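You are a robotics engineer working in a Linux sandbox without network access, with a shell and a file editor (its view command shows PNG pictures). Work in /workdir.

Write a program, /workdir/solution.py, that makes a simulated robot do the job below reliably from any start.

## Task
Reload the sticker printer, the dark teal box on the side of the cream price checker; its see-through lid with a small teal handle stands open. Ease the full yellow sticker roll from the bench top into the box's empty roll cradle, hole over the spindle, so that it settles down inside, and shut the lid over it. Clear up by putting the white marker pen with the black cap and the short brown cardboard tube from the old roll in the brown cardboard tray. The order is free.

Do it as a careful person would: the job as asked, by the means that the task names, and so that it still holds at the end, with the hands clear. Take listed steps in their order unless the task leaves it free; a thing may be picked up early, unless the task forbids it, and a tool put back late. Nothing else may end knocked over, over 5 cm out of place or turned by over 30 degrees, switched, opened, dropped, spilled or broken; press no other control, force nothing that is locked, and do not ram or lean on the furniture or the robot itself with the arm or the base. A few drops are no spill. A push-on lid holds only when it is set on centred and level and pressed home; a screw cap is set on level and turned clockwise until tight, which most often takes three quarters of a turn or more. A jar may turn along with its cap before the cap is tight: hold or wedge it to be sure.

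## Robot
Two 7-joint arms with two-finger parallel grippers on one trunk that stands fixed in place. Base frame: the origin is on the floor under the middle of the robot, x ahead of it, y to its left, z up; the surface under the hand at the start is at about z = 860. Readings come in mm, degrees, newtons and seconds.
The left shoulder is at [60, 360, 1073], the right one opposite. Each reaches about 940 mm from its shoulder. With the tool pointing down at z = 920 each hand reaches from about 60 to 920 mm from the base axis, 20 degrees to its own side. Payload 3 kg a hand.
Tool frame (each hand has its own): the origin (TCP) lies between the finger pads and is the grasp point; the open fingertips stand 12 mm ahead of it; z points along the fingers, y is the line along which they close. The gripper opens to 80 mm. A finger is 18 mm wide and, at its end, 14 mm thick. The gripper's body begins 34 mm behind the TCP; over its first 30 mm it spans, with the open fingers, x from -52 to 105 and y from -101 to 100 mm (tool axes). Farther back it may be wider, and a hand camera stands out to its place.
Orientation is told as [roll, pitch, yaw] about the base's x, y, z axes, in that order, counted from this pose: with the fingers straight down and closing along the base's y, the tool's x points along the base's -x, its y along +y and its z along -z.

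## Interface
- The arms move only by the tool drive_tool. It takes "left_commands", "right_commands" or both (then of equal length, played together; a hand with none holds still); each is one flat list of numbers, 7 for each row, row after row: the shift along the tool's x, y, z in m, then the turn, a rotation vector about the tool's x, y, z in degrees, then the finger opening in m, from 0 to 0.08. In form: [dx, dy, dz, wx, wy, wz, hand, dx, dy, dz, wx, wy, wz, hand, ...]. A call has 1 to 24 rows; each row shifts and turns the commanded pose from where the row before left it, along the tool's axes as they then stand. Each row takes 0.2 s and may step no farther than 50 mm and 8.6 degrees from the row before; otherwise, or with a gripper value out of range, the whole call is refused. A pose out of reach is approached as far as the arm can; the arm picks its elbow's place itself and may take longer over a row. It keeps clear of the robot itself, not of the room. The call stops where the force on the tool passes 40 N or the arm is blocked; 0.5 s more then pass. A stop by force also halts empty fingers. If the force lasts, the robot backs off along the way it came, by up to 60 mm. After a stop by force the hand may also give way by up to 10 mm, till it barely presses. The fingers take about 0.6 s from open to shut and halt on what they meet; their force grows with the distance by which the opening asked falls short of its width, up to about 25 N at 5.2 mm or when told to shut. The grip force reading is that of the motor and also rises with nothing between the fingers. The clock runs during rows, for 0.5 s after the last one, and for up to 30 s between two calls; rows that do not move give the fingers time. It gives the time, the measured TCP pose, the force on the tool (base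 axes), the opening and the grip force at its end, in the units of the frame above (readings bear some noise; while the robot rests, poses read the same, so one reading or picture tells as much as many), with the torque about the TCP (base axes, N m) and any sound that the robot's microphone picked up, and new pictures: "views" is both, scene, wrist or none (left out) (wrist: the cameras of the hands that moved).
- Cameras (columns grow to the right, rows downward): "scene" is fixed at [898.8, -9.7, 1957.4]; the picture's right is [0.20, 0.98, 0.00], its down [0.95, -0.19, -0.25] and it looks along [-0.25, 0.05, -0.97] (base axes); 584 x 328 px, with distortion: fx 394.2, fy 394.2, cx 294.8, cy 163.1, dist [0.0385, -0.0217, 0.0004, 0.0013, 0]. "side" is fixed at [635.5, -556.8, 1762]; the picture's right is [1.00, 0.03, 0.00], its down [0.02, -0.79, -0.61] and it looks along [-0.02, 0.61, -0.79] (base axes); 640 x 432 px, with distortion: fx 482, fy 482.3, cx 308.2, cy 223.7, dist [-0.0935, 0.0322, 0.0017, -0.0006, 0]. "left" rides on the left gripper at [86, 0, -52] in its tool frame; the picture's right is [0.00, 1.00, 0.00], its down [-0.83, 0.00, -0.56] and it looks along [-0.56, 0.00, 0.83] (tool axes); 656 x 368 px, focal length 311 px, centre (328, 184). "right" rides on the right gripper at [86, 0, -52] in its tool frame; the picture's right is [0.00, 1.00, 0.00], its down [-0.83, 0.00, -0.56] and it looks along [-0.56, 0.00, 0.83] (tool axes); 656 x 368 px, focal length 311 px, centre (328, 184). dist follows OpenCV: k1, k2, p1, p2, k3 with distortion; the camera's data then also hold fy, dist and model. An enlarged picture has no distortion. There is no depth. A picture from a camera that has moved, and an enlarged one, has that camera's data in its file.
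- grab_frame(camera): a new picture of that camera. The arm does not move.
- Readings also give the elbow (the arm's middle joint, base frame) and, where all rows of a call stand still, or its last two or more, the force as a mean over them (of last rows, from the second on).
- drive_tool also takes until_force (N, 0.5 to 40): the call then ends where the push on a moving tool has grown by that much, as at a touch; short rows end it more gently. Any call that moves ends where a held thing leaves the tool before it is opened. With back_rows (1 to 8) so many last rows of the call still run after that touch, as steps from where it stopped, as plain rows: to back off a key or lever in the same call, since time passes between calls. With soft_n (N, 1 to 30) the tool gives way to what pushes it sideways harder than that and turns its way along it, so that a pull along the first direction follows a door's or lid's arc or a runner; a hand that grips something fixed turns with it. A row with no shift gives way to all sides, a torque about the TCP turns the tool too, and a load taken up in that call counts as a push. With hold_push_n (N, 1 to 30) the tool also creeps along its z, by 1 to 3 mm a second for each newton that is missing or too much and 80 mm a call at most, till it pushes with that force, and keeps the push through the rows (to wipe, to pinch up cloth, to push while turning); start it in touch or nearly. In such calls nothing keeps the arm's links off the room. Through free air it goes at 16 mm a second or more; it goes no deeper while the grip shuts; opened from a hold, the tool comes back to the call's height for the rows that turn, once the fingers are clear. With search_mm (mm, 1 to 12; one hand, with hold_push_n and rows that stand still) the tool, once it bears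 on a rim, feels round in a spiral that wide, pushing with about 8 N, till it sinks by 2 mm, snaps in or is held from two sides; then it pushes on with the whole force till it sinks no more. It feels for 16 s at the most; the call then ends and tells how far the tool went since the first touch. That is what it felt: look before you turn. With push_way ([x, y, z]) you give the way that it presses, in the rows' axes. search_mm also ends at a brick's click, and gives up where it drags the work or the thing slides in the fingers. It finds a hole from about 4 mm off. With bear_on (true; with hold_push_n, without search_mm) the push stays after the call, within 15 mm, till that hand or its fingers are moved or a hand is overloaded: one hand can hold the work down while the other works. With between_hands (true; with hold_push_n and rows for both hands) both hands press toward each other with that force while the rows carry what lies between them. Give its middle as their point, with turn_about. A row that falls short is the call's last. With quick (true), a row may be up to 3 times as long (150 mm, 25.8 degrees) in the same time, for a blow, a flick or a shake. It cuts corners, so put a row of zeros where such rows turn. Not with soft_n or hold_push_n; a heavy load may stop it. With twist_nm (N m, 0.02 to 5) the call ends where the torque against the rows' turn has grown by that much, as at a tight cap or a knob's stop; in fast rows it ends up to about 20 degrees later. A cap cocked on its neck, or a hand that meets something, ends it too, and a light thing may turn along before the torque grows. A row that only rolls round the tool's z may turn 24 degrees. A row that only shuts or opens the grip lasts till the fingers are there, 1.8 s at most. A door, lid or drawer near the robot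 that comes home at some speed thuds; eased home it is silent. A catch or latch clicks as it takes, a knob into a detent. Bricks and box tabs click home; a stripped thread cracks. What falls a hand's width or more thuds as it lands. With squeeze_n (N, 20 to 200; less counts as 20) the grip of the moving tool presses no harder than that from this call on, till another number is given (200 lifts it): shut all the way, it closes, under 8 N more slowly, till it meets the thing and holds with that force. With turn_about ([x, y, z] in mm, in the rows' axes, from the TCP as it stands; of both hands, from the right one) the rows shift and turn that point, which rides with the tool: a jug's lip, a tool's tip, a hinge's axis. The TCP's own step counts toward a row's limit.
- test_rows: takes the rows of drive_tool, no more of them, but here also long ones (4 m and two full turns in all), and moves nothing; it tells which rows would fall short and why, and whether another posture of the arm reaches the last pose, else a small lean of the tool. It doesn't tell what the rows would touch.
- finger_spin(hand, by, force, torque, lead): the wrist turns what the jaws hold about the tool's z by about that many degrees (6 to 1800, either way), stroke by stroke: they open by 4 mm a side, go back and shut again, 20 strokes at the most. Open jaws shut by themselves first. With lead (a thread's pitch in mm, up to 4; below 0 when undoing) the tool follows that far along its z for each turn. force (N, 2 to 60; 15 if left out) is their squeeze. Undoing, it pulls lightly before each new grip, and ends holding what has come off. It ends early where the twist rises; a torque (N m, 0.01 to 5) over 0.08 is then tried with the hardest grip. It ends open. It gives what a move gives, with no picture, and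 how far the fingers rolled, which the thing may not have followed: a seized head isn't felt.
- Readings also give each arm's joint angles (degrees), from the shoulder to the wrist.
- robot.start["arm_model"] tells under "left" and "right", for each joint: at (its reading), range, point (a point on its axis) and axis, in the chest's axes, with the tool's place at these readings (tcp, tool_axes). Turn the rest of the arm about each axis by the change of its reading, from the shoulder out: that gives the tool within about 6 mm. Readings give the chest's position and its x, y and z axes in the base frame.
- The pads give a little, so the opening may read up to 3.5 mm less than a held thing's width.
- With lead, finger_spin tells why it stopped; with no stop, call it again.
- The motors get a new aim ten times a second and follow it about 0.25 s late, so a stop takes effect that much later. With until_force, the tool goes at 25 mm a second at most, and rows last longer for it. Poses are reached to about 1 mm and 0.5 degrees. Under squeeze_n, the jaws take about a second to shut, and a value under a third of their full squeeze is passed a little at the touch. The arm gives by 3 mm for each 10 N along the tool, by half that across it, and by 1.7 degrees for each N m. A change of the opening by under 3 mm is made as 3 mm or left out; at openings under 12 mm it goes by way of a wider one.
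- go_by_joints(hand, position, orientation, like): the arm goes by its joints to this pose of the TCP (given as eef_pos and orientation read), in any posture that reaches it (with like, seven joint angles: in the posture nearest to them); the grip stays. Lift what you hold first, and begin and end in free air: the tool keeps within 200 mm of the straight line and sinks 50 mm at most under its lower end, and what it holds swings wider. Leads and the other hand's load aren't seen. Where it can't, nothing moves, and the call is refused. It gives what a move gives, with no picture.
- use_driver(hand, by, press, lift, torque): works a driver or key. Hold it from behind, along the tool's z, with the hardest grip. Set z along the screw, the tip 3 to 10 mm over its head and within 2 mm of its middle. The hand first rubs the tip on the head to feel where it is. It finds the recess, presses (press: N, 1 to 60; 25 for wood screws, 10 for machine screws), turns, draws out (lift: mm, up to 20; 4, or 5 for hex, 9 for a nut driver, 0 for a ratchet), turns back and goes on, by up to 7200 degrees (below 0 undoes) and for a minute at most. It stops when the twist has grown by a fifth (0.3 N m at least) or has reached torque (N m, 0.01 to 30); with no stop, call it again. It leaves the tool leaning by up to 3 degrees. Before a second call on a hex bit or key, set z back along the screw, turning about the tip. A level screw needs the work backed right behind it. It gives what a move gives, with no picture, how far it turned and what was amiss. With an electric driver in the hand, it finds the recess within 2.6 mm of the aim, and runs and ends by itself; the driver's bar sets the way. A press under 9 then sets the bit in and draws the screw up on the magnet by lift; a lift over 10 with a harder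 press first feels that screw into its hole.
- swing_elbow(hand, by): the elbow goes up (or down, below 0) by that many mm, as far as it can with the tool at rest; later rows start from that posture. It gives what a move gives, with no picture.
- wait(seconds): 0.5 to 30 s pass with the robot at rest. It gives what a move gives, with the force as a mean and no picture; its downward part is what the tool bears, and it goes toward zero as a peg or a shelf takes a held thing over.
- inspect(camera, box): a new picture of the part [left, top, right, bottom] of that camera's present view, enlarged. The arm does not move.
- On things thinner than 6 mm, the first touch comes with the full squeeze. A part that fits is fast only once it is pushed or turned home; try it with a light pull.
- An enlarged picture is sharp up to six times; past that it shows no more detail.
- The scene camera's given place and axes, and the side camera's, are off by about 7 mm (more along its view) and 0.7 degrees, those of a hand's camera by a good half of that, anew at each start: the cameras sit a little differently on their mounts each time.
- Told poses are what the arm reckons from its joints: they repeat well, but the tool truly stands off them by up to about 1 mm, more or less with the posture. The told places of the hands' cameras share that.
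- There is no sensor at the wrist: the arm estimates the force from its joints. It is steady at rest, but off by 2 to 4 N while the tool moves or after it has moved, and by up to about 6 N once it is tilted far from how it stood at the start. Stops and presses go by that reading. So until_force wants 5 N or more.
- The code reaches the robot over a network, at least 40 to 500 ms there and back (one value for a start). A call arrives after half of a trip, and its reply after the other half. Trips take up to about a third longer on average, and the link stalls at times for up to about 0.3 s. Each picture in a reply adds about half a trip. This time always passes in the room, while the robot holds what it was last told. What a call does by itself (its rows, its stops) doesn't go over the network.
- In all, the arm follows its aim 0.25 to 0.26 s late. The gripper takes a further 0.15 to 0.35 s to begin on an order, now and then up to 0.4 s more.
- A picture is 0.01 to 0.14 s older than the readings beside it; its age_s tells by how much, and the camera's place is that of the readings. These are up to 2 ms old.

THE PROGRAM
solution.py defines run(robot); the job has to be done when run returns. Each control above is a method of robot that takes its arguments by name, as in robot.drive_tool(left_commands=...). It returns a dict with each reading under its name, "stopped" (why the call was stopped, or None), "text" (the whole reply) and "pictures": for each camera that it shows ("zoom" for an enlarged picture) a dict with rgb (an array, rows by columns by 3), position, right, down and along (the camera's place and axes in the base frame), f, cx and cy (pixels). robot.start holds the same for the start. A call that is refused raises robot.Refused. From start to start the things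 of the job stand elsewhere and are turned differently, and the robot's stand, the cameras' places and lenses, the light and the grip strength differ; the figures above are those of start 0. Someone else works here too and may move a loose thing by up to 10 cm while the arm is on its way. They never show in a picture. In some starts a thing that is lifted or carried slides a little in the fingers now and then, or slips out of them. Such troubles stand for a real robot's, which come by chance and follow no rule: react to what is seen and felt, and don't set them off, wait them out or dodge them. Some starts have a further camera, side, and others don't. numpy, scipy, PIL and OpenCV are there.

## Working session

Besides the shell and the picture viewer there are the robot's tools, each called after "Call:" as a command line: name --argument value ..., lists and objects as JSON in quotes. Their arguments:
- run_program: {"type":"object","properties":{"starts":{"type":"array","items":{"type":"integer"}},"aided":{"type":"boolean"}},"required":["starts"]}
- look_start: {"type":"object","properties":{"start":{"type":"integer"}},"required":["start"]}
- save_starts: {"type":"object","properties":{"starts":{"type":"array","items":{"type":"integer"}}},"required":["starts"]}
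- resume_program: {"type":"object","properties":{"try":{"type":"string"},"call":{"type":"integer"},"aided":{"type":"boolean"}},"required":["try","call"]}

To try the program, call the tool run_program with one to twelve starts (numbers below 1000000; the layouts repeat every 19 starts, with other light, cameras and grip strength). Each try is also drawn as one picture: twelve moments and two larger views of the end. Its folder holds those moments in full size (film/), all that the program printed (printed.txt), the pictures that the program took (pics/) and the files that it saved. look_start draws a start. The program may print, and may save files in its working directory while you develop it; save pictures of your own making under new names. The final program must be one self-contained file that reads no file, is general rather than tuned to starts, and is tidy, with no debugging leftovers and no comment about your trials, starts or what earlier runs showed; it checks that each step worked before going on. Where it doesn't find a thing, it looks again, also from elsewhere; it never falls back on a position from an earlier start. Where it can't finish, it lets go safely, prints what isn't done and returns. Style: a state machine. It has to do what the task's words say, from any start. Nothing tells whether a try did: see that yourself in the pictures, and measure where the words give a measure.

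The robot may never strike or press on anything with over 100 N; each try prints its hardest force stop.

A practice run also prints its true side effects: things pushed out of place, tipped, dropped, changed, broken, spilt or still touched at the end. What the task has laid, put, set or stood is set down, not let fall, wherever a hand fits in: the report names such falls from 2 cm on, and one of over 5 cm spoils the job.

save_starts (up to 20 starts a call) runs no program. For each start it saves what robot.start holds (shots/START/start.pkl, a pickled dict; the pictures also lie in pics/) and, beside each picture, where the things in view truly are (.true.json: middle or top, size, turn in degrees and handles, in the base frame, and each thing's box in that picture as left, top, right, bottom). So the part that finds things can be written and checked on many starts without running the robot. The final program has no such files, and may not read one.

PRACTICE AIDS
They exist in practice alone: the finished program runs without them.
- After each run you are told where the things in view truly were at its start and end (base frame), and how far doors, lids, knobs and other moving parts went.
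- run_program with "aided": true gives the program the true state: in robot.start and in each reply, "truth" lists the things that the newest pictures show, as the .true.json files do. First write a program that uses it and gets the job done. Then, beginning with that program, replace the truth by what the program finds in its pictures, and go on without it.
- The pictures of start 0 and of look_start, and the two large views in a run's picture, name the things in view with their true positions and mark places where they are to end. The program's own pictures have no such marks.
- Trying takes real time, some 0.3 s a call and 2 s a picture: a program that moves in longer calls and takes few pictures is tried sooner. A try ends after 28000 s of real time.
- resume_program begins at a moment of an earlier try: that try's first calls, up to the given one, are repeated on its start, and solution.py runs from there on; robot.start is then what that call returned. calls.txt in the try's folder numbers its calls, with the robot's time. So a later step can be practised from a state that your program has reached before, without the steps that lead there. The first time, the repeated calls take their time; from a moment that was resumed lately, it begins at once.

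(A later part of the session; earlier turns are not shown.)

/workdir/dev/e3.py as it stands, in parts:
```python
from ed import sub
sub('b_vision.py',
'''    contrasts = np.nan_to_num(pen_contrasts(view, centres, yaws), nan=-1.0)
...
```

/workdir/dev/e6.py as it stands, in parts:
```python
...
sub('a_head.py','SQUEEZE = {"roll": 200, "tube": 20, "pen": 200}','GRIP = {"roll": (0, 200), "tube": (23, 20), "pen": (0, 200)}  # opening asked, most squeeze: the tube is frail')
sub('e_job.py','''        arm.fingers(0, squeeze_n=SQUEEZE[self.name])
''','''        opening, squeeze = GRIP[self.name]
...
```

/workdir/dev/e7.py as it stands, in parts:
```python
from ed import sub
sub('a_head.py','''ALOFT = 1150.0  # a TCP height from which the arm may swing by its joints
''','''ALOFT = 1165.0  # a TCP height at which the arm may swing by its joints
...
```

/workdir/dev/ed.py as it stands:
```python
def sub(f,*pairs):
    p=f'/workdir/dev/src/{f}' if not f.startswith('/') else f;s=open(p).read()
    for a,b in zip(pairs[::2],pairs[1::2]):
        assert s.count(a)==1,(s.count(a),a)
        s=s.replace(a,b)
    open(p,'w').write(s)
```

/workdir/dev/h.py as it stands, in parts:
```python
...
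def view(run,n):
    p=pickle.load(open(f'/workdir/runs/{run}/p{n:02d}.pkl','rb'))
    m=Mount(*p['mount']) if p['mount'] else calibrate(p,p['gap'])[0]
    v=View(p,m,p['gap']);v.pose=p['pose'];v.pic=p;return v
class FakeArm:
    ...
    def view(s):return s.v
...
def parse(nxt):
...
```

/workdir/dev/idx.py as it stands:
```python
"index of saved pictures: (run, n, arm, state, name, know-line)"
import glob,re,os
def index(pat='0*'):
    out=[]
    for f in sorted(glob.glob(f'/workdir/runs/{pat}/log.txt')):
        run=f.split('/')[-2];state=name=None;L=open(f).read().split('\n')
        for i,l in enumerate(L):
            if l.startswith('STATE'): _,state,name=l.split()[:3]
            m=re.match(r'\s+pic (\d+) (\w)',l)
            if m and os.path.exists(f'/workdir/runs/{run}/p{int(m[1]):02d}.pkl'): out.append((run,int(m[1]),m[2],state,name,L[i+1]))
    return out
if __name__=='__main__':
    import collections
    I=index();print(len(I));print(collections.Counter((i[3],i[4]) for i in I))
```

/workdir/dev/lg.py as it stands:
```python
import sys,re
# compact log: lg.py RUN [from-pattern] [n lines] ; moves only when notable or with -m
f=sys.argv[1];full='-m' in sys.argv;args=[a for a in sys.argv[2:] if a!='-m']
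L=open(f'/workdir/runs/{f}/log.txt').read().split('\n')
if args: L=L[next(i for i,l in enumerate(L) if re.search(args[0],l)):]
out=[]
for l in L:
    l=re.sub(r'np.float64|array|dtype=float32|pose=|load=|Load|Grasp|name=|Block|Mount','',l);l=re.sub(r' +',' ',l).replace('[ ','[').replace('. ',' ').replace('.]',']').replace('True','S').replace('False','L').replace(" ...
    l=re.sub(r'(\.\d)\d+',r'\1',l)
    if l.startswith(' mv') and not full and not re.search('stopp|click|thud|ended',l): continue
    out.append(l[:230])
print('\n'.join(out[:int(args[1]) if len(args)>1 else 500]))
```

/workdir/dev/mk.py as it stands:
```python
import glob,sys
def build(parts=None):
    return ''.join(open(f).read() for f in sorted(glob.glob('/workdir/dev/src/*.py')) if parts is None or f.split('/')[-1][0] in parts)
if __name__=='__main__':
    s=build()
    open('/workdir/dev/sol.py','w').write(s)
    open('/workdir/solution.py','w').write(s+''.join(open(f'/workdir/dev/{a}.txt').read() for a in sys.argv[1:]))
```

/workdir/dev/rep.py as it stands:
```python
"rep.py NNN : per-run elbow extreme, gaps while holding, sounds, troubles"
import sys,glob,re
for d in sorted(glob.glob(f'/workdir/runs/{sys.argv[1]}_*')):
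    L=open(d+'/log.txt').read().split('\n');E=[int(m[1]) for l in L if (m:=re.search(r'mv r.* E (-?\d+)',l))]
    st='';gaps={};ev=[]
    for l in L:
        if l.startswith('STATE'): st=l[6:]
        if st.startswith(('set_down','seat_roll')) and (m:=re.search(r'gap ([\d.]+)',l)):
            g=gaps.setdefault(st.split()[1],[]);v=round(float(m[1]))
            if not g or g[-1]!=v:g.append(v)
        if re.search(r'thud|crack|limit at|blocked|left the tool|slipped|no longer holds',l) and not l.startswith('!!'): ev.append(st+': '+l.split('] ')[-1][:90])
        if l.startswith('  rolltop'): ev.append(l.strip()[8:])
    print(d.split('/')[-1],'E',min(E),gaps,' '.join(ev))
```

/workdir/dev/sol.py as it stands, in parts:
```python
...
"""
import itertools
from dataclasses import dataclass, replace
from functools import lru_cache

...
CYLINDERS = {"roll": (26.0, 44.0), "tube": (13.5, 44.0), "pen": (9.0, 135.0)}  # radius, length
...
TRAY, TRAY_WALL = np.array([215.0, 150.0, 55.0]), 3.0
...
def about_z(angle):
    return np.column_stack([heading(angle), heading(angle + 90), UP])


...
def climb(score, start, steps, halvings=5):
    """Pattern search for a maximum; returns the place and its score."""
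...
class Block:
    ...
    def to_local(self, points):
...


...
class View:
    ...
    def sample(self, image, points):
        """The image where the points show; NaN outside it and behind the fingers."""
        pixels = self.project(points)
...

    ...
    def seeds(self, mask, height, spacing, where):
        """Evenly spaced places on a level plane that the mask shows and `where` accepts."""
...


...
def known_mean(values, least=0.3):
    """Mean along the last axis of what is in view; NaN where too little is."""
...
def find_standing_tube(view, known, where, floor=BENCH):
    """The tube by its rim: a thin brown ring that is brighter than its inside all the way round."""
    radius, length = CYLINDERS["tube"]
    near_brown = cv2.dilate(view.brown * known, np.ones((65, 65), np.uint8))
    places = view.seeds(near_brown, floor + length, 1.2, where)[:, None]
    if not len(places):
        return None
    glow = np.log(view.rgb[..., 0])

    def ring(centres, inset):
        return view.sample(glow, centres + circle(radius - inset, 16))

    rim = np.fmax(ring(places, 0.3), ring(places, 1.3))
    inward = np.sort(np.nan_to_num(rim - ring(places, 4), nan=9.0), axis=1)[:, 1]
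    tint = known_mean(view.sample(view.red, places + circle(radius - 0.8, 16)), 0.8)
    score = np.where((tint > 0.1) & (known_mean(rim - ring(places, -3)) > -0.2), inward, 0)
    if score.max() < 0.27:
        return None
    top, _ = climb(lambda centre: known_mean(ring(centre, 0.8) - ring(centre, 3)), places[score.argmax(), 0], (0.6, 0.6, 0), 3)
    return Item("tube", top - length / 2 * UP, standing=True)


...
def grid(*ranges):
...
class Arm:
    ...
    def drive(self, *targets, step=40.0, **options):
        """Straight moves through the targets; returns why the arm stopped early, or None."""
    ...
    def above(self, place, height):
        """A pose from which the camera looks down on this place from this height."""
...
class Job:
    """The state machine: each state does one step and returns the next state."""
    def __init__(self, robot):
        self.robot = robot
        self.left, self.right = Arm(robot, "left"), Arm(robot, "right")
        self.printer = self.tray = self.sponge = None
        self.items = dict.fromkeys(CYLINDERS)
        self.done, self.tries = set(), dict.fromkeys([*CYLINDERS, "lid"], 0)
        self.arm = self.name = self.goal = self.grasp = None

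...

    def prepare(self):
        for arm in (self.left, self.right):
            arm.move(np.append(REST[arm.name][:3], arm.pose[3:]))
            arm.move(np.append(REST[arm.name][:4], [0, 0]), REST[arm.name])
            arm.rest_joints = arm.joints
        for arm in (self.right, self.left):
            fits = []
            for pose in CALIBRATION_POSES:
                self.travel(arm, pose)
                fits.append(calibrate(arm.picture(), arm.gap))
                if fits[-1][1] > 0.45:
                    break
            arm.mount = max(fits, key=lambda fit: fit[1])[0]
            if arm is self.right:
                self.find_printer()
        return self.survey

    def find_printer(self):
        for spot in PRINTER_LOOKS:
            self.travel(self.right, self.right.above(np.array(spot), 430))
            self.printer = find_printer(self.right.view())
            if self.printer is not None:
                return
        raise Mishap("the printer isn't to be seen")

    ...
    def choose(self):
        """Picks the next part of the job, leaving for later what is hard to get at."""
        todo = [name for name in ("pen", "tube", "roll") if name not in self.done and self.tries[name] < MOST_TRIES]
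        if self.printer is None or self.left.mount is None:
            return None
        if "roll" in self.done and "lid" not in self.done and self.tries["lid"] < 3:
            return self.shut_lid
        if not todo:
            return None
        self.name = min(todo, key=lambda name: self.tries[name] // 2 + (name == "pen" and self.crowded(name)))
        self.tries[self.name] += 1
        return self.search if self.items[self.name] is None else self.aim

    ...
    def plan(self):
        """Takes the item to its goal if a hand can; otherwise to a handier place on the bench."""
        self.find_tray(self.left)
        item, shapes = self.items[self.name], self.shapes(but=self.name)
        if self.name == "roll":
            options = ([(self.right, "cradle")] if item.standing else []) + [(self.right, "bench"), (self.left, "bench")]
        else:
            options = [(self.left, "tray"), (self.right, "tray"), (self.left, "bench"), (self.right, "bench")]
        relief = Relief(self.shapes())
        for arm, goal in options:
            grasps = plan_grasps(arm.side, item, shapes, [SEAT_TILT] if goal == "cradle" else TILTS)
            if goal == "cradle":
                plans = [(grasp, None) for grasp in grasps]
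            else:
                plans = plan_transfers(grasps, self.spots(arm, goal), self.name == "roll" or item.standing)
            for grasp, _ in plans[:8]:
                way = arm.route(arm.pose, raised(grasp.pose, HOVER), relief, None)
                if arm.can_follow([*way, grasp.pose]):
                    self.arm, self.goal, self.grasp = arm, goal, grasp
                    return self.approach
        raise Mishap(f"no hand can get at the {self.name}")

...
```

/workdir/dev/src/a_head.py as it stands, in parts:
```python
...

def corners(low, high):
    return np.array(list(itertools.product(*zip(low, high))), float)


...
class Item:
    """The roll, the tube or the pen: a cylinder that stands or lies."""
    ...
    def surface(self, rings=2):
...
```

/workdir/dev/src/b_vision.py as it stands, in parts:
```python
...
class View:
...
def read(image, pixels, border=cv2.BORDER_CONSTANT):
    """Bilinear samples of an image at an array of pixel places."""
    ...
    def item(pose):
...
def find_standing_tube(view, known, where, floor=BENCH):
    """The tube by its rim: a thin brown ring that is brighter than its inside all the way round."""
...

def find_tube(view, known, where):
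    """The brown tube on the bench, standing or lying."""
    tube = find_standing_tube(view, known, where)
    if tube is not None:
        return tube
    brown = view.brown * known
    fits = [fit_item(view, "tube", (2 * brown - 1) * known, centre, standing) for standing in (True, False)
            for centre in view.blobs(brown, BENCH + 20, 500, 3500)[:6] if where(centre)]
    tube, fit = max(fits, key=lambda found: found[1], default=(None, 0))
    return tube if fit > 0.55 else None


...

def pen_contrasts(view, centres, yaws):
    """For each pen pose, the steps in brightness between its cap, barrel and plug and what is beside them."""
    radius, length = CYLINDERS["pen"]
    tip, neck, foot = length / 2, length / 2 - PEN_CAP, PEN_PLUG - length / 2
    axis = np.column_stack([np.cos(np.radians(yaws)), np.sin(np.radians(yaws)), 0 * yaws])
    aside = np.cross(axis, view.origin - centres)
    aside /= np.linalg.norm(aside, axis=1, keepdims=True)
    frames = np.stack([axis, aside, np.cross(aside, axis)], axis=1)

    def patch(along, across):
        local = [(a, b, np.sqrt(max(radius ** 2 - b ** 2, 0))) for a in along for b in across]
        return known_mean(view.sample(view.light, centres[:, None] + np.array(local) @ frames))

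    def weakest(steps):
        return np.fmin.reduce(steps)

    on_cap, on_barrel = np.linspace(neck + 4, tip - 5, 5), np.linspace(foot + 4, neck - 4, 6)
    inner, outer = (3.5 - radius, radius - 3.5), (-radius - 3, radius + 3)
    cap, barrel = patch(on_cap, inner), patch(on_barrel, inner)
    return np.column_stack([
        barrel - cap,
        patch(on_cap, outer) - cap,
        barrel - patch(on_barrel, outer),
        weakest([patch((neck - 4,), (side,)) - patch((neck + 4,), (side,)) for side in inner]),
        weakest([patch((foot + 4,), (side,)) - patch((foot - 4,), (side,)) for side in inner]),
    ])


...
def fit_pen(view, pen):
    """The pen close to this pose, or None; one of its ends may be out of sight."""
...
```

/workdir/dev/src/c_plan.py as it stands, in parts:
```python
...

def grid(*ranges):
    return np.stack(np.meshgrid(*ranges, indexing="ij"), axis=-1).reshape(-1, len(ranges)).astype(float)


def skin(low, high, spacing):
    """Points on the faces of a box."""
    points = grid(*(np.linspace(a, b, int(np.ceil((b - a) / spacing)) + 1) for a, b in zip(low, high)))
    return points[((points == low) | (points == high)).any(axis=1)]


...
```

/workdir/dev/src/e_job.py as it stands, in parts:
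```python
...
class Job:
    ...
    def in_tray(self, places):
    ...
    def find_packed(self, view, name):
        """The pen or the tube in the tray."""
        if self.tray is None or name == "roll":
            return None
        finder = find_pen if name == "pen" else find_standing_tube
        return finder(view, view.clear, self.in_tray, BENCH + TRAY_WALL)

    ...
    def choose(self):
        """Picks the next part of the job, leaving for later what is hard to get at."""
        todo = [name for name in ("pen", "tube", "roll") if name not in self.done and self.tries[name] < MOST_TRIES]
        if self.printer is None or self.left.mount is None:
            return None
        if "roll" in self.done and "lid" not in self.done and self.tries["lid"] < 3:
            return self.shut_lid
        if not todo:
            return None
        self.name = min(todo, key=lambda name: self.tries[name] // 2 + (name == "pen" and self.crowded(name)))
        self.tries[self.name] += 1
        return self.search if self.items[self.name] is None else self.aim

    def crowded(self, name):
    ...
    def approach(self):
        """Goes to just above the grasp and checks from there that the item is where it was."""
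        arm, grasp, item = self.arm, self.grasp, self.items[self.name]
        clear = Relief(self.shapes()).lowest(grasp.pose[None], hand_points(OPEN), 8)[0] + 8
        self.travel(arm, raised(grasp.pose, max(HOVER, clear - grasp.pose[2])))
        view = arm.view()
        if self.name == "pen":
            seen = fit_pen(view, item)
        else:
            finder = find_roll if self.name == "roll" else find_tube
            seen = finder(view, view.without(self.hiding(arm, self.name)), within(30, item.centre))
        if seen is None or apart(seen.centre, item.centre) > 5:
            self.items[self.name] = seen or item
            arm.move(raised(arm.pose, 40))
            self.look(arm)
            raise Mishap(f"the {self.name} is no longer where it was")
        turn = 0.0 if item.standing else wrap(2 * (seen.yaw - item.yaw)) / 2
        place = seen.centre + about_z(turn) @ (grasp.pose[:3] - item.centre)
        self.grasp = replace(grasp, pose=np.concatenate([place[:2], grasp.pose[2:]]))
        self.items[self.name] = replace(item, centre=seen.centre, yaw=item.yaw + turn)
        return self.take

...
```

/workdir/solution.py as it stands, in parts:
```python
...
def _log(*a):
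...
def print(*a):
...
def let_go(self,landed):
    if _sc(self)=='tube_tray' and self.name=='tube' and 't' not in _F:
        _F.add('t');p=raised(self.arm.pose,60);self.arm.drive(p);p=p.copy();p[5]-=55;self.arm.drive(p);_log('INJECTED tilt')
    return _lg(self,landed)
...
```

```bash
cd /workdir/dev; cat > t25.py <<'EOF'
from h import *
from idx import *
import time
def lying(view,where,floor):
    radius,length=CYLINDERS['tube']
    centres=view.seeds(view.brown,floor+radius,2.5,where)[:,None]
    glow=np.log(view.rgb[...,0])
    out=[]
    for nm,k in(('s3',3),('s5',5)):
      img=np.clip(glow-cv2.GaussianBlur(glow,(0,0),k),-.08,.08)
      best=[]
      for yaw in range(0,180,10):
        def S(im,xs,ys,z): return view.sample(im,centres+grid(xs,ys,[z])@about_z(yaw).T)
        xs,ys=np.linspace(-17,17,6),np.linspace(-7,7,4)
        steps=[known_mean(S(img,xs,[s*10],0)-S(img,xs,[s*16],0)) for s in(1,-1)]+[known_mean(S(img,[s*19],ys,12)-S(img,[s*25],ys,12)) for s in(1,-1)]
        steps=np.nan_to_num(np.array(steps)).T
        tint=np.nan_to_num(S(view.brown,xs,ys,11)).min(axis=1)
        sc=steps.min(axis=1)*(tint>0.5)
        b=sc.argmax();best.append((round(float(sc[b]),3),yaw,centres[b,0,:2],steps[b]*100))
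      out+=[nm,*max(best,key=lambda b:b[0])]
    return out
for run,n,arm,state,name,nxt in index():
    if state!='check_tray' or 'know' not in nxt or run[:3] in('008','012','013','009','010'):continue
    if run!='015_start1' and name=='tube':continue
    j=Job.__new__(Job);it,j.tray=parse(nxt);v=view(run,n);t0=time.time()
    r=lying(v,lambda p:(np.abs(j.tray.to_local(p)[...,:2])<TRAY[:2]/2-15).all(axis=-1),863);print(run,n,name,*r,round(time.time()-t0,1))
EOF
python3 t25.py | tail -14
```

```text
014_start38 9 pen s3 0.023 100 [815.8 190.7] [3.1 2.9 6.6 2.3] s5 0.042 100 [818.2 188.4] [4.8 4.2 5.5 5.3] 0.7
014_start39 9 pen s3 0.021 70 [996.2 205.4] [ 2.1  2.3  2.8 11.8] s5 0.04 30 [878.5 211.4] [4.6 4.  4.  5. ] 0.7
014_start47 9 pen s3 0.027 110 [931.2 105.7] [3.7 2.7 3.4 6.3] s5 0.03 160 [978.4  68.2] [ 3.1  3.  10.2  7. ] 0.7
014_start48 9 pen s3 0.018 80 [893.7 151.9] [1.8 2.1 1.8 4.3] s5 0.03 20 [885.8 150.6] [5.4 3.1 3.1 3. ] 0.7
015_start1 20 pen s3 0.024 150 [960.7 198.2] [3.  2.4 3.1 3.2] s5 0.037 20 [878.6 200.2] [5.  6.2 4.1 3.7] 0.6
015_start1 24 tube s3 0.087 0 [893.7 138.3] [ 8.8  8.7 11.4 12.5] s5 0.125 0 [893.7 138.3] [14.5 12.5 15.5 15.4] 0.7
015_start1 25 tube s3 0.049 0 [898.3 138.3] [8.  5.5 5.4 4.9] s5 0.065 0 [898.3 138.3] [13.   6.5  7.7 11.1] 0.7
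015_start1 26 tube s3 0.037 0 [893.4 137.9] [ 6.9  3.7  9.7 13.2] s5 0.076 0 [893.4 137.9] [12.7  7.6 14.6 15.9] 0.6
015_start1 33 tube s3 0.069 0 [896.2 138.5] [ 8.6  6.9  8.7 13.5] s5 0.103 0 [896.2 138.5] [13.9 10.3 12.9 16. ] 0.7
015_start1 34 tube s3 0.048 0 [896.1 138. ] [10.2  4.8  7.2 15. ] s5 0.075 0 [893.6 140.4] [ 8.1 13.6  7.5 15.4] 0.7
015_start1 35 tube s3 0.05 0 [895.6 138.7] [ 5.   6.1 15.7 15.3] s5 0.092 0 [895.6 138.7] [ 9.2 10.1 16.  16. ] 0.6
015_start2 10 pen s3 0.023 70 [948.4 203.6] [2.4 2.3 6.6 5.7] s5 0.031 40 [828.3 203.6] [3.1 4.9 3.6 3.6] 0.6
015_start3 19 pen s3 0.026 100 [983.6 153.5] [3.2 6.1 2.6 5.1] s5 0.032 20 [831.2 199.9] [5.1 4.9 3.2 3.8] 0.6
015_start9 22 pen s3 0.027 80 [816.1  55. ] [3.8 3.6 2.7 3.3] s5 0.041 160 [828.5  63.1] [5.5 6.2 4.1 5.6] 0.6
```

```bash
cd /workdir/dev; python3 - <<'EOF'
from ed import sub
sub('b_vision.py','''def find_tube(view, known, where):''','''def find_packed_tube(view, known, where, floor):
    """The tube in the tray; lying there, brown on brown, it shows by its four sharp edges."""
    tube = find_standing_tube(view, known, where, floor)
    radius, length = CYLINDERS["tube"]
    centres = view.seeds(view.brown * known, floor + radius, 2.5, where)[:, None]
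    if tube is not None or not len(centres):
        return tube
    glow = np.log(view.rgb[..., 0])
    sharp = np.clip(glow - cv2.GaussianBlur(glow, (0, 0), 5), -0.08, 0.08)
    flank, end = grid(np.linspace(-17, 17, 6), [radius - 0.5], [0]), grid([length / 2], np.linspace(-7, 7, 4), [12])
    sides = [(edge * [way, way, 1], way * np.array(outward)) for way in (1, -1)
             for edge, outward in ((flank, [0, 3, 0]), (end, [3, 0, 0]))]
    best = 0.058
    for yaw in range(0, 180, 10):
        def seen(image, points):
            return view.sample(image, centres + points @ about_z(yaw).T)

        steps = [known_mean(seen(sharp, edge - outward) - seen(sharp, edge + outward)) for edge, outward in sides]
        score = np.nan_to_num(np.min(steps, axis=0) * (seen(view.brown, flank * [1, 0, 0]) > 0.5).all(axis=1))
        if score.max() > best:
            tube, best = Item("tube", centres[score.argmax(), 0], yaw), score.max()
    return tube


def find_tube(view, known, where):''',
'''def pen_contrasts(''','''def still_lies(view, item):
    """Whether the flank of a lying roll or tube shows in its colour where it is expected."""
    points = item.surface(7)[20:-20]
    outward = points - item.centre - np.outer((points - item.centre) @ item.axis, item.axis)
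    sight = view.origin - item.centre
    facing = outward @ sight > 0.5 * item.radius * np.linalg.norm(np.cross(sight, item.axis))
    return known_mean(view.sample(view.yellow if item.name == "roll" else view.brown, points[facing])) > 0.75


def pen_contrasts(''')
sub('e_job.py','find_pen if name == "pen" else find_standing_tube','find_pen if name == "pen" else find_packed_tube',
'''            seen = fit_pen(view, item)
        else:''','''            seen = fit_pen(view, item)
        elif not item.standing:
            seen = item if still_lies(view, item) else None
        else:''',
'''        return self.search if self.items[self.name] is None else self.aim
''','''        item = self.items[self.name]
        if item is None:
            return self.search
        return self.check_tray if self.name != "roll" and self.tray and self.in_tray(item.centre) else self.aim
''')
s=open('src/c_plan.py').read()
i=s.index('def grid(');j=s.index('def skin(')
g=s[i:j];open('src/c_plan.py','w').write(s[:i]+s[j:])
sub('a_head.py','def corners(',g+'def corners(')
sub('/workdir/dev/inj.txt',"p[5]-=55;self.arm.drive(p);_log('INJECTED tilt')","p[5]+=50;p[2]+=25;self.arm.drive(p);_log('INJECTED tilt')")
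EOF
python3 - <<'EOF'
from h import *
from idx import *
for run,n,arm,state,name,nxt in index('01[45]*'):
    if state=='check_tray' and 'know' in nxt:
        j=Job.__new__(Job);it,j.tray=parse(nxt);r=j.find_packed(view(run,n),'tube')
        print(run[1:3]+run[9:],n,name,r and (r.centre[:2].round(),r.standing),end=' | ')
print()
for dx in(0,5,10,15,25):
  print(dx,[still_lies(view('015_start2',20),Item('roll',np.array([576.2+dx*a,136.4+dx*b,886]),40)) for a,b in((1,0),(0,1),(-1,0),(0,-1))],[still_lies(view('015_start1',22),Item('tube',np.array([787+dx*a,44+dx*b,873.5]),132)) for a,b in((1,0),(0,1),(-1,0),(0,-1))])
EOF
python3 mk.py dbg inj
```

```text
1427 9 pen None | 1427 13 tube (array([874., 147.]), True) | 1432 9 pen None | 1432 13 tube (array([876., 128.]), True) | 1438 9 pen None | 1438 13 tube (array([876., 126.]), True) | 1439 9 pen None | 1447 9 pen None | 1447 13 tube (array([879.,  28.]), True) | 1448 9 pen None | 1448 13 tube (array([877.,  88.]), True) | 1448 20 tube (array([877.,  88.]), True) | 1448 34 tube (array([877.,  88.]), True) | 1448 41 tube (array([877.,  88.]), True) | 151 20 pen None | 151 24 tube (array([894., 138.]), False) | 151 25 tube (array([898., 138.]), False) | 151 26 tube (array([893., 138.]), False) | 151 33 tube (array([896., 138.]), False) | 151 34 tube (array([894., 140.]), False) | 151 35 tube (array([896., 139.]), False) | 152 10 pen None | 152 14 tube (array([877., 126.]), True) | 153 19 pen (array([960., 132.]), True) | 159 9 tube (array([838.,  39.]), True) | 159 22 pen (array([838.,  40.]), True) | 
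0 [np.True_, np.True_, np.True_, np.True_] [np.True_, np.True_, np.True_, np.True_]
5 [np.False_, np.False_, np.False_, np.False_] [np.True_, np.True_, np.True_, np.True_]
10 [np.False_, np.False_, np.False_, np.False_] [np.False_, np.False_, np.False_, np.False_]
15 [np.False_, np.False_, np.False_, np.False_] [np.False_, np.False_, np.False_, np.False_]
25 [np.False_, np.False_, np.False_, np.False_] [np.False_, np.False_, np.False_, np.False_]
```

```bash
cd /workdir/dev; python3 - <<'EOF'
from ed import sub
sub('b_vision.py','points[facing])) > 0.75','points[facing])) > 0.6')
EOF
python3 - <<'EOF'
from h import *
for dx in(3,5,8,10,15):
  print(dx,[int(still_lies(view('015_start2',20),Item('roll',np.array([576.2+dx*a,136.4+dx*b,886]),40))) for a,b in((1,0),(0,1),(-1,0),(0,-1))],[int(still_lies(view('015_start1',22),Item('tube',np.array([787+dx*a,44+dx*b,873.5]),132))) for a,b in((1,0),(0,1),(-1,0),(0,-1))])
EOF
python3 mk.py dbg inj
```

```text
3 [1, 1, 1, 1] [1, 1, 1, 1]
5 [1, 1, 1, 1] [1, 1, 1, 1]
8 [1, 0, 0, 1] [1, 1, 1, 1]
10 [1, 0, 0, 0] [1, 1, 1, 1]
15 [0, 0, 0, 0] [0, 0, 0, 0]
```

Call:
run_program --starts '[2,3]' --aided true

```text
start 2: the program ran to its end; ended at 231 s after 137 calls; force stops 0; side effects: none; picture: runs/016_start2/film.png
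truly, at the start (base frame, mm): sticker roll middle [581.0, 139.0, 882.0], turned -155.0 degrees; sticker roll bay top [667.0, -224.0, 905.0], turned 180.0 degrees; sticker roll lid middle [667.0, -288.0, 1013.0], turned to 105.0 degrees (shut 0.0, open 105.0); marker pen middle [761.0, 293.0, 869.0], turned 89.0 degrees; cardboard delivery tray middle [900.0, 150.0, 887.0], turned 180.0 degrees; empty roll core middle [593.0, 222.0, 882.0], turned -19.0 degrees; print button middle [737.0, -217.0, 1011.0], slid to -0.0 (shut 0.0, open 3.0); power button middle [793.0, -217.0, 1011.0], slid to -0.0 (shut 0.0, open 3.0); battery pack middle [604.0, -220.0, 897.0], turned 180.0 degrees; green tea price tag middle [650.0, -542.0, 1105.0], turned 180.0 degrees; green tea bottle middle [491.0, -606.0, 1203.0], turned -166.0 degrees; green tea bottle middle [555.0, -612.0, 1203.0], turned 165.0 degrees; green tea bottle middle [619.0, -609.0, 1203.0], turned -172.0 degrees; green tea bottle middle [683.0, -606.0, 1203.0], turned 148.0 degrees; green tea bottle middle [521.0, -608.0, 1425.0], turned -171.0 degrees; green tea bottle middle [582.0, -609.0, 1425.0], turned -168.0 degrees
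truly, at the end (base frame, mm): 
truly, parts that move: sticker roll lid turns from 0 (shut) to 105 (open) degrees: 105 at the start, 105 to 105 on the way, 105 at the end; print button slides from 0 (shut) to 3 (open) mm: -0 at the start, -0 to -0 on the way, -0 at the end; power button slides from 0 (shut) to 3 (open) mm: -0 at the start, -0 to -0 on the way, -0 at the end; kitchen scale tare button slides from 0 (shut) to 2 (open) mm: -0 at the start, -0 to -0 on the way, -0 at the end; spares drawer slides from 0 (shut) to 330 (open) mm: 0 at the start, 0 to 0 on the way, 0 at the end; stationery drawer slides from 0 (shut) to 330 (open) mm: 0 at the start, 0 to 0 on the way, 0 at the end
seat_roll: the roll slipped out of the fingers
The job is done.

start 3: the program ran to its end; ended at 193 s after 94 calls; force stops 0; side effects: none; picture: runs/016_start3/film.png
truly, at the start (base frame, mm): sticker roll middle [738.0, 55.0, 882.0], turned 140.0 degrees; sticker roll bay top [667.0, -224.0, 905.0], turned 180.0 degrees; sticker roll lid middle [667.0, -288.0, 1013.0], turned to 105.0 degrees (shut 0.0, open 105.0); marker pen middle [954.0, 286.0, 869.0], turned -21.0 degrees; cardboard delivery tray middle [900.0, 150.0, 887.0], turned 180.0 degrees; empty roll core middle [663.0, 270.0, 882.0], turned 42.0 degrees; green tea price tag middle [650.0, -542.0, 1105.0], turned 180.0 degrees; bottle cap middle [619.0, -609.0, 1272.0], turned -172.0 degrees; bottle cap middle [491.0, -606.0, 1272.0], turned -166.0 degrees; green tea bottle middle [619.0, -609.0, 1203.0], turned -172.0 degrees; bottle cap middle [683.0, -606.0, 1272.0], turned 148.0 degrees; green tea bottle middle [555.0, -612.0, 1203.0], turned 165.0 degrees; green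 tea bottle middle [491.0, -606.0, 1203.0], turned -166.0 degrees; green tea bottle middle [683.0, -606.0, 1203.0], turned 148.0 degrees; green tea bottle middle [582.0, -609.0, 1425.0], turned -168.0 degrees; green tea bottle middle [521.0, -608.0, 1425.0], turned -171.0 degrees
truly, at the end (base frame, mm): sticker roll middle [667.0, -223.0, 927.0], turned 75.0 degrees; sticker roll bay top [667.0, -224.0, 905.0], turned 180.0 degrees; sticker roll lid middle [667.0, -217.0, 959.0], turned to -0.0 degrees (shut 0.0, open 105.0); marker pen middle [914.0, 168.0, 873.0], turned -4.0 degrees; cardboard delivery tray middle [900.0, 150.0, 887.0], turned 180.0 degrees; empty roll core middle [870.0, 127.0, 878.0], turned 60.0 degrees; print button middle [737.0, -217.0, 1011.0], slid to -0.0 (shut 0.0, open 3.0); power button middle [793.0, -217.0, 1011.0], slid to -0.0 (shut 0.0, open 3.0); battery pack middle [604.0, -220.0, 897.0], turned 180.0 degrees; green tea price tag middle [650.0, -542.0, 1105.0], turned 180.0 degrees; sponge middle [610.0, 10.0, 876.0]; green tea bottle middle [491.0, -606.0, 1203.0], turned -166.0 degrees; bottle cap middle [491.0, -606.0, 1272.0], turned -166.0 degrees; green tea bottle middle [555.0, -612.0, 1203.0], turned 165.0 degrees; green tea bottle middle [619.0, -609.0, 1203.0], turned -172.0 degrees; bottle cap middle [619.0, -609.0, 1272.0], turned -172.0 degrees
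truly, parts that move: sticker roll lid turns from 0 (shut) to 105 (open) degrees: 105 at the start, -0 to 105 on the way, -0 at the end; print button slides from 0 (shut) to 3 (open) mm: -0 at the start, -0 to -0 on the way, -0 at the end; power button slides from 0 (shut) to 3 (open) mm: -0 at the start, -0 to -0 on the way, -0 at the end; kitchen scale tare button slides from 0 (shut) to 2 (open) mm: -0 at the start, -0 to -0 on the way, -0 at the end; spares drawer slides from 0 (shut) to 330 (open) mm: 0 at the start, 0 to 0 on the way, 0 at the end; stationery drawer slides from 0 (shut) to 330 (open) mm: 0 at the start, 0 to 0 on the way, 0 at the end
The job is done.
```

```bash
cd /workdir/dev; python3 lg.py 016_start2 "INJECTED" 80 | grep -v "STATE \(rec\|cho\)"| sed 's/ sp .*//;s/tray ((.*//;s/, tube:.*//' | cut -c1-190; python3 rep.py 016
```

```text
INJECTED drop
STATE seat_roll roll
!! seat_roll: the roll slipped out of the fingers
STATE search roll
 pic 17 l [659.1 184.2 1058.2 -11.3 0.2 34 ]
 know {roll: ([569.4, 126.1, 886.0], 136, L)
STATE aim roll
 pic 18 r [534.1 104.8 1033.4 30.7 -0.2 34.1]
 know {roll: ([575.6, 136.5, 886.0], 40, L)
 pic 19 r [540.3 115.3 1034.1 30.6 -0.1 34.1]
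 know {roll: ([576.0, 136.3, 886.0], 40, L)
STATE plan roll
 plan right bench (([576 , 136.3, 886 , -140 , 0 , -25 ]), opening=(74.0), (roll, centre=([0., 0., 0]), axis=([-0.9, -0 , 0.4])), cost=(9.5))
STATE approach roll
 pic 20 r [576.8 135.7 931 -139.8 0.1 -24.9]
 know {roll: ([576.0, 136.3, 886.0], 40, L)
STATE take roll
STATE set_down roll
 pic 21 r [698.4 135.5 931.5 44.9 -0.1 54.9]
 know {roll: None
STATE aim roll
 pic 22 r [662.2 117.5 1034.1 26.4 -0.2 33.8]
 know {roll: ([697.2, 136.1, 882.0], 0, S)
STATE plan roll
 plan right cradle (([697.2, 136.1, 905.5, 40 , 0 , 45 ]), opening=(74.0), (roll, centre=([-16.6, -0 , 16.6]), axis=([0.7, 0 , -0.7])), cost=(1.6))
STATE approach roll
 pic 23 r [697.3 137 951.7 40 0.1 45 ]
 know {roll: ([697.0, 135.0, 882.0], 0, S)
STATE take roll
STATE seat_roll roll
 pic 24 r [620.9 -193.4 1022.9 -33.2 0 45.2]
 rolltop [620.6 -195.1 1022.5]
 mv r t 190.0 [667 -222.9 966.5 -33.3 0 45 ] err [-0.4 0.7 3.3 -0.2 0.4 0.1] gap 50.5 G 44.5 F [1.9, 1.1, 1.2] E -310 J [22, 14, -5, 123, -73, 33, -69] stopped in row 12 (right hand): the fo
 printer (foot=([666.7, -224.6, 860 ]), yaw=-0.2)
STATE check_cradle roll
 pic 25 r [641.3 -207.7 1071.3 -33.2 -0.3 44.8]
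 rolltop [665.2 -222.2 953.9]
STATE shut_lid roll
 mv r t 222.5 [665.1 -181.3 993 -180.3 -0.1 0.1] err [0 0.6 0.1 -0 -0.1 0 ] gap 0.0 G 35.0 F [-0.4, 2.3, 4.7] E -270 J [41, 20, -27, 105, 11, 57, 10] click
!! The job is done.

016_start2 E -363 {'pen': [16, 28], 'tube': [26, 37], 'roll': [0, 50, 62, 50, 62]} [ 620.6 -195.1 1022.5] [ 665.2 -222.2  953.9]
016_start3 E -361 {'tube': [26, 36], 'roll': [50, 62], 'pen': [16, 28]} [ 621.9 -195.5 1021.9] [ 666.3 -224.1  952. ]
```

View /workdir/runs/016_start2/film.png

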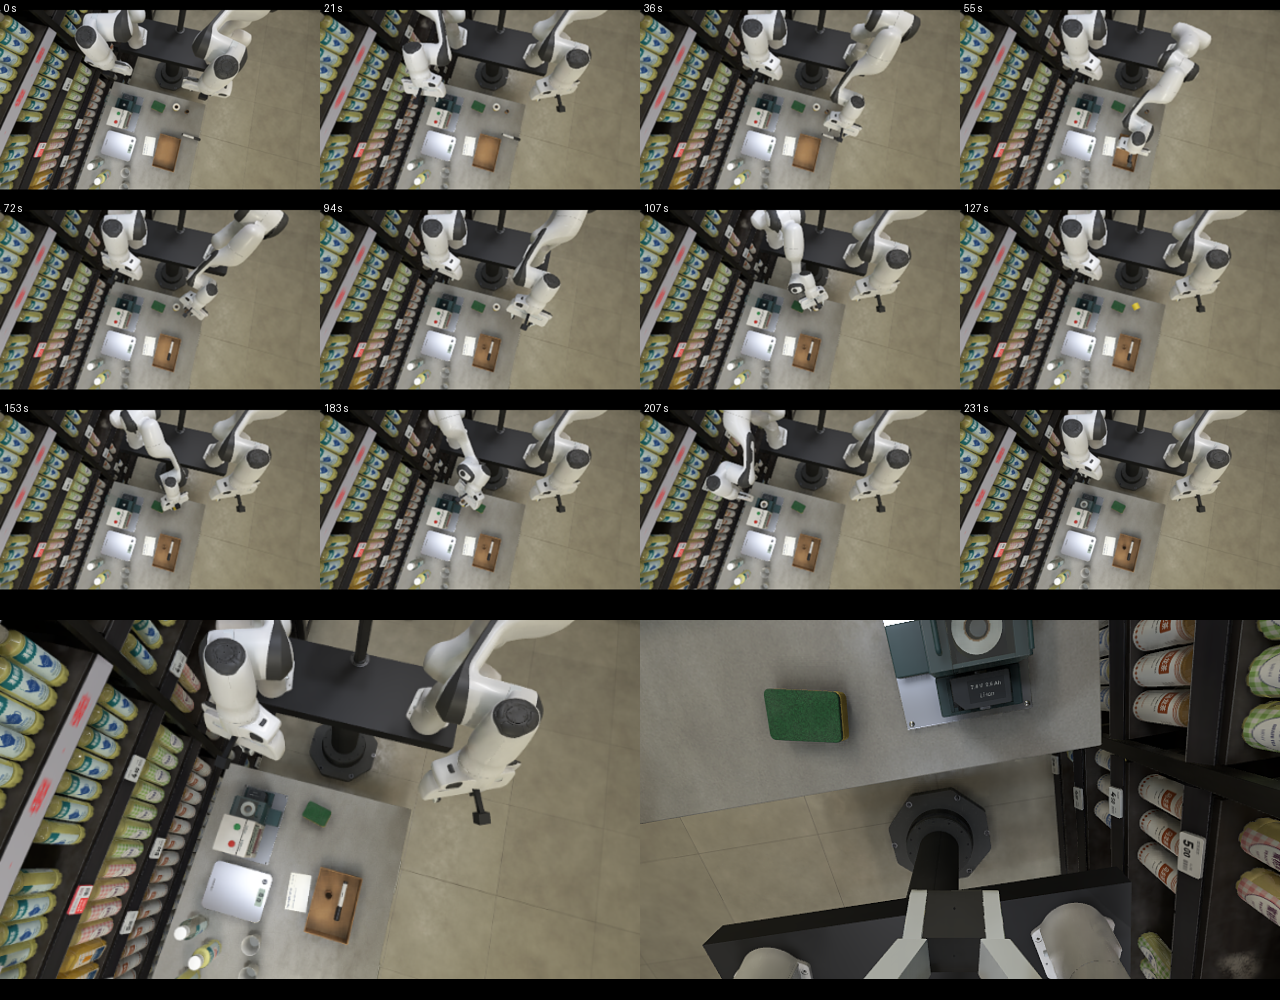

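```bash
cd /workdir/runs/016_start2; ls film; ls | grep -v pkl; tail -12 calls.txt | cut -c1-200; python3 - <<'EOF'
import cv2,glob,numpy as np
fs=sorted(glob.glob('film/*.png'));print([(f,cv2.imread(f).shape) for f in fs[-4:]])
im=cv2.imread('film.png');a=im[770:880,190:330];b=im[620:740,860:1060]
s=cv2.imread('../016_start3/film.png');c=s[620:,:640]
cv2.imwrite('/tmp/m.png',np.hstack([cv2.resize(a,(560,440),interpolation=cv2.INTER_CUBIC),cv2.resize(b,(733,440),interpolation=cv2.INTER_CUBIC),cv2.resize(s[620:980,640:],(640,440))]))
EOF
```

```text
00_0s.png
01_21s.png
02_36s.png
03_55s.png
04_72s.png
05_94s.png
06_107s.png
07_127s.png
08_153s.png
09_183s.png
10_207s.png
11_231s.png
calls.txt
film
film.png
log.txt
pics
printed.txt
solution.py
126 201.7 s drive_tool
127 207.1 s drive_tool
128 212.6 s drive_tool
129 215.2 s drive_tool
130 218.9 s drive_tool
131 220.1 s drive_tool
132 221.3 s drive_tool
133 222.5 s drive_tool
134 223.9 s drive_tool
135 224.8 s drive_tool
136 226.6 s drive_tool
137 231.3 s go_by_joints
[('film/08_153s.png', (400, 640, 3)), ('film/09_183s.png', (400, 640, 3)), ('film/10_207s.png', (400, 640, 3)), ('film/11_231s.png', (400, 640, 3))]
```

View /tmp/m.png

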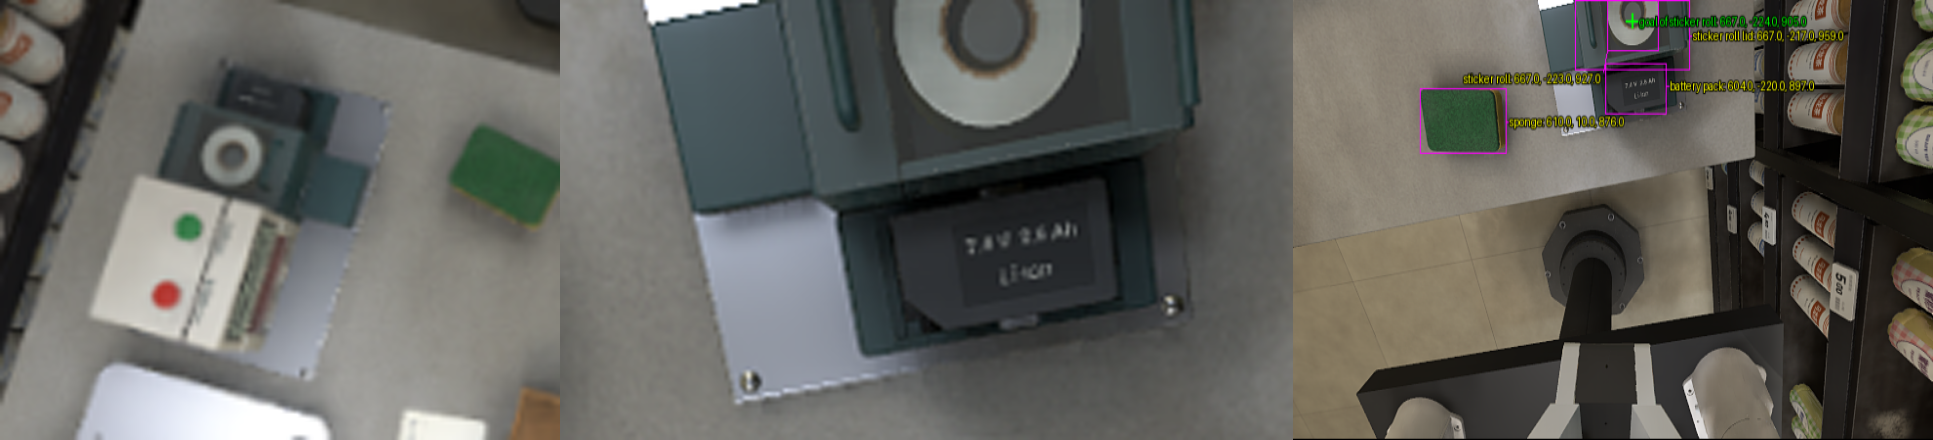

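```bash
cd /workdir/dev; python3 - <<'EOF'
from ed import sub
sub('e_job.py',
'self.done, self.tries = set(), dict.fromkeys([*CYLINDERS, "lid"], 0)','self.done, self.tries = set(), Counter()',
'''    def prepare(self):
''','''    def prepare(self):
        """Brings both arms to rest, calibrates their cameras and finds the printer."""
        self.tries["start"] += 1
''',
'self.right.above(np.array(spot), 430)','self.right.above(np.array(spot), 400 + 30 * self.tries["start"])',
'''        if self.printer is None or self.left.mount is None:
            return None
''','''        if self.printer is None or self.left.mount is None:
            return self.prepare if self.tries["start"] < 3 else None
''')
sub('a_head.py','import itertools\n','import itertools\nfrom collections import Counter\n')
EOF
python3 mk.py; cat > lint.py <<'EOF'
import ast,re
s=open('/workdir/dev/sol.py').read();t=ast.parse(s)
for i,l in enumerate(s.split('\n'),1):
    if len(l)>120: print('long',i,len(l),l.strip()[:70])
names=set()
for n in ast.walk(t):
    if isinstance(n,(ast.FunctionDef,ast.ClassDef)): names.add(n.name)
    if isinstance(n,ast.Name) and isinstance(n.ctx,ast.Store): names.add(n.id)
    if isinstance(n,ast.alias): names.add(n.asname or n.name)
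    if isinstance(n,ast.Attribute) and isinstance(n.ctx,ast.Store): names.add(n.attr)
for n in sorted(names):
    if len(re.findall(rf'\b{n}\b',s))<2: print('unused',n)
for f in ast.walk(t):
    if isinstance(f,ast.FunctionDef):
        st={n.id for n in ast.walk(f) if isinstance(n,ast.Name) and isinstance(n.ctx,ast.Store)}|{a.arg for a in f.args.args}
        ld={n.id for n in ast.walk(f) if isinstance(n,ast.Name) and isinstance(n.ctx,ast.Load)}
        if st-ld-{'_','self'}: print('local',f.name,st-ld-{'_','self'})
EOF
python3 lint.py
```

```text
long 493 127 top, _ = climb(lambda centre: known_mean(ring(centre, 0.8) - ring(cent
long 1217 121 options = ([(self.right, "cradle")] if item.standing else []) + [(self
```

```bash
cd /workdir/dev; python3 - <<'EOF'
from ed import sub
sub('b_vision.py','''    top, _ = climb(lambda centre: known_mean(ring(centre, 0.8) - ring(centre, 3)), places[score.argmax(), 0], (0.6, 0.6, 0), 3)
''','''    start = places[score.argmax(), 0]
    top, _ = climb(lambda centre: known_mean(ring(centre, 0.8) - ring(centre, 3)), start, (0.6, 0.6, 0), 3)
''')
sub('e_job.py','''            options = ([(self.right, "cradle")] if item.standing else []) + [(self.right, "bench"), (self.left, "bench")]
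        else:
            options = [(self.left, "tray"), (self.right, "tray"), (self.left, "bench"), (self.right, "bench")]
''','''            arms, goals = (self.right, self.left), [(self.right, "cradle")] if item.standing else []
        else:
            arms, goals = (self.left, self.right), [(self.left, "tray"), (self.right, "tray")]
''','for arm, goal in options:','for arm, goal in goals + [(arm, "bench") for arm in arms]:')
EOF
python3 mk.py dbg; python3 lint.py; cp sol.py good_017.py
```

```text
(no output)
```

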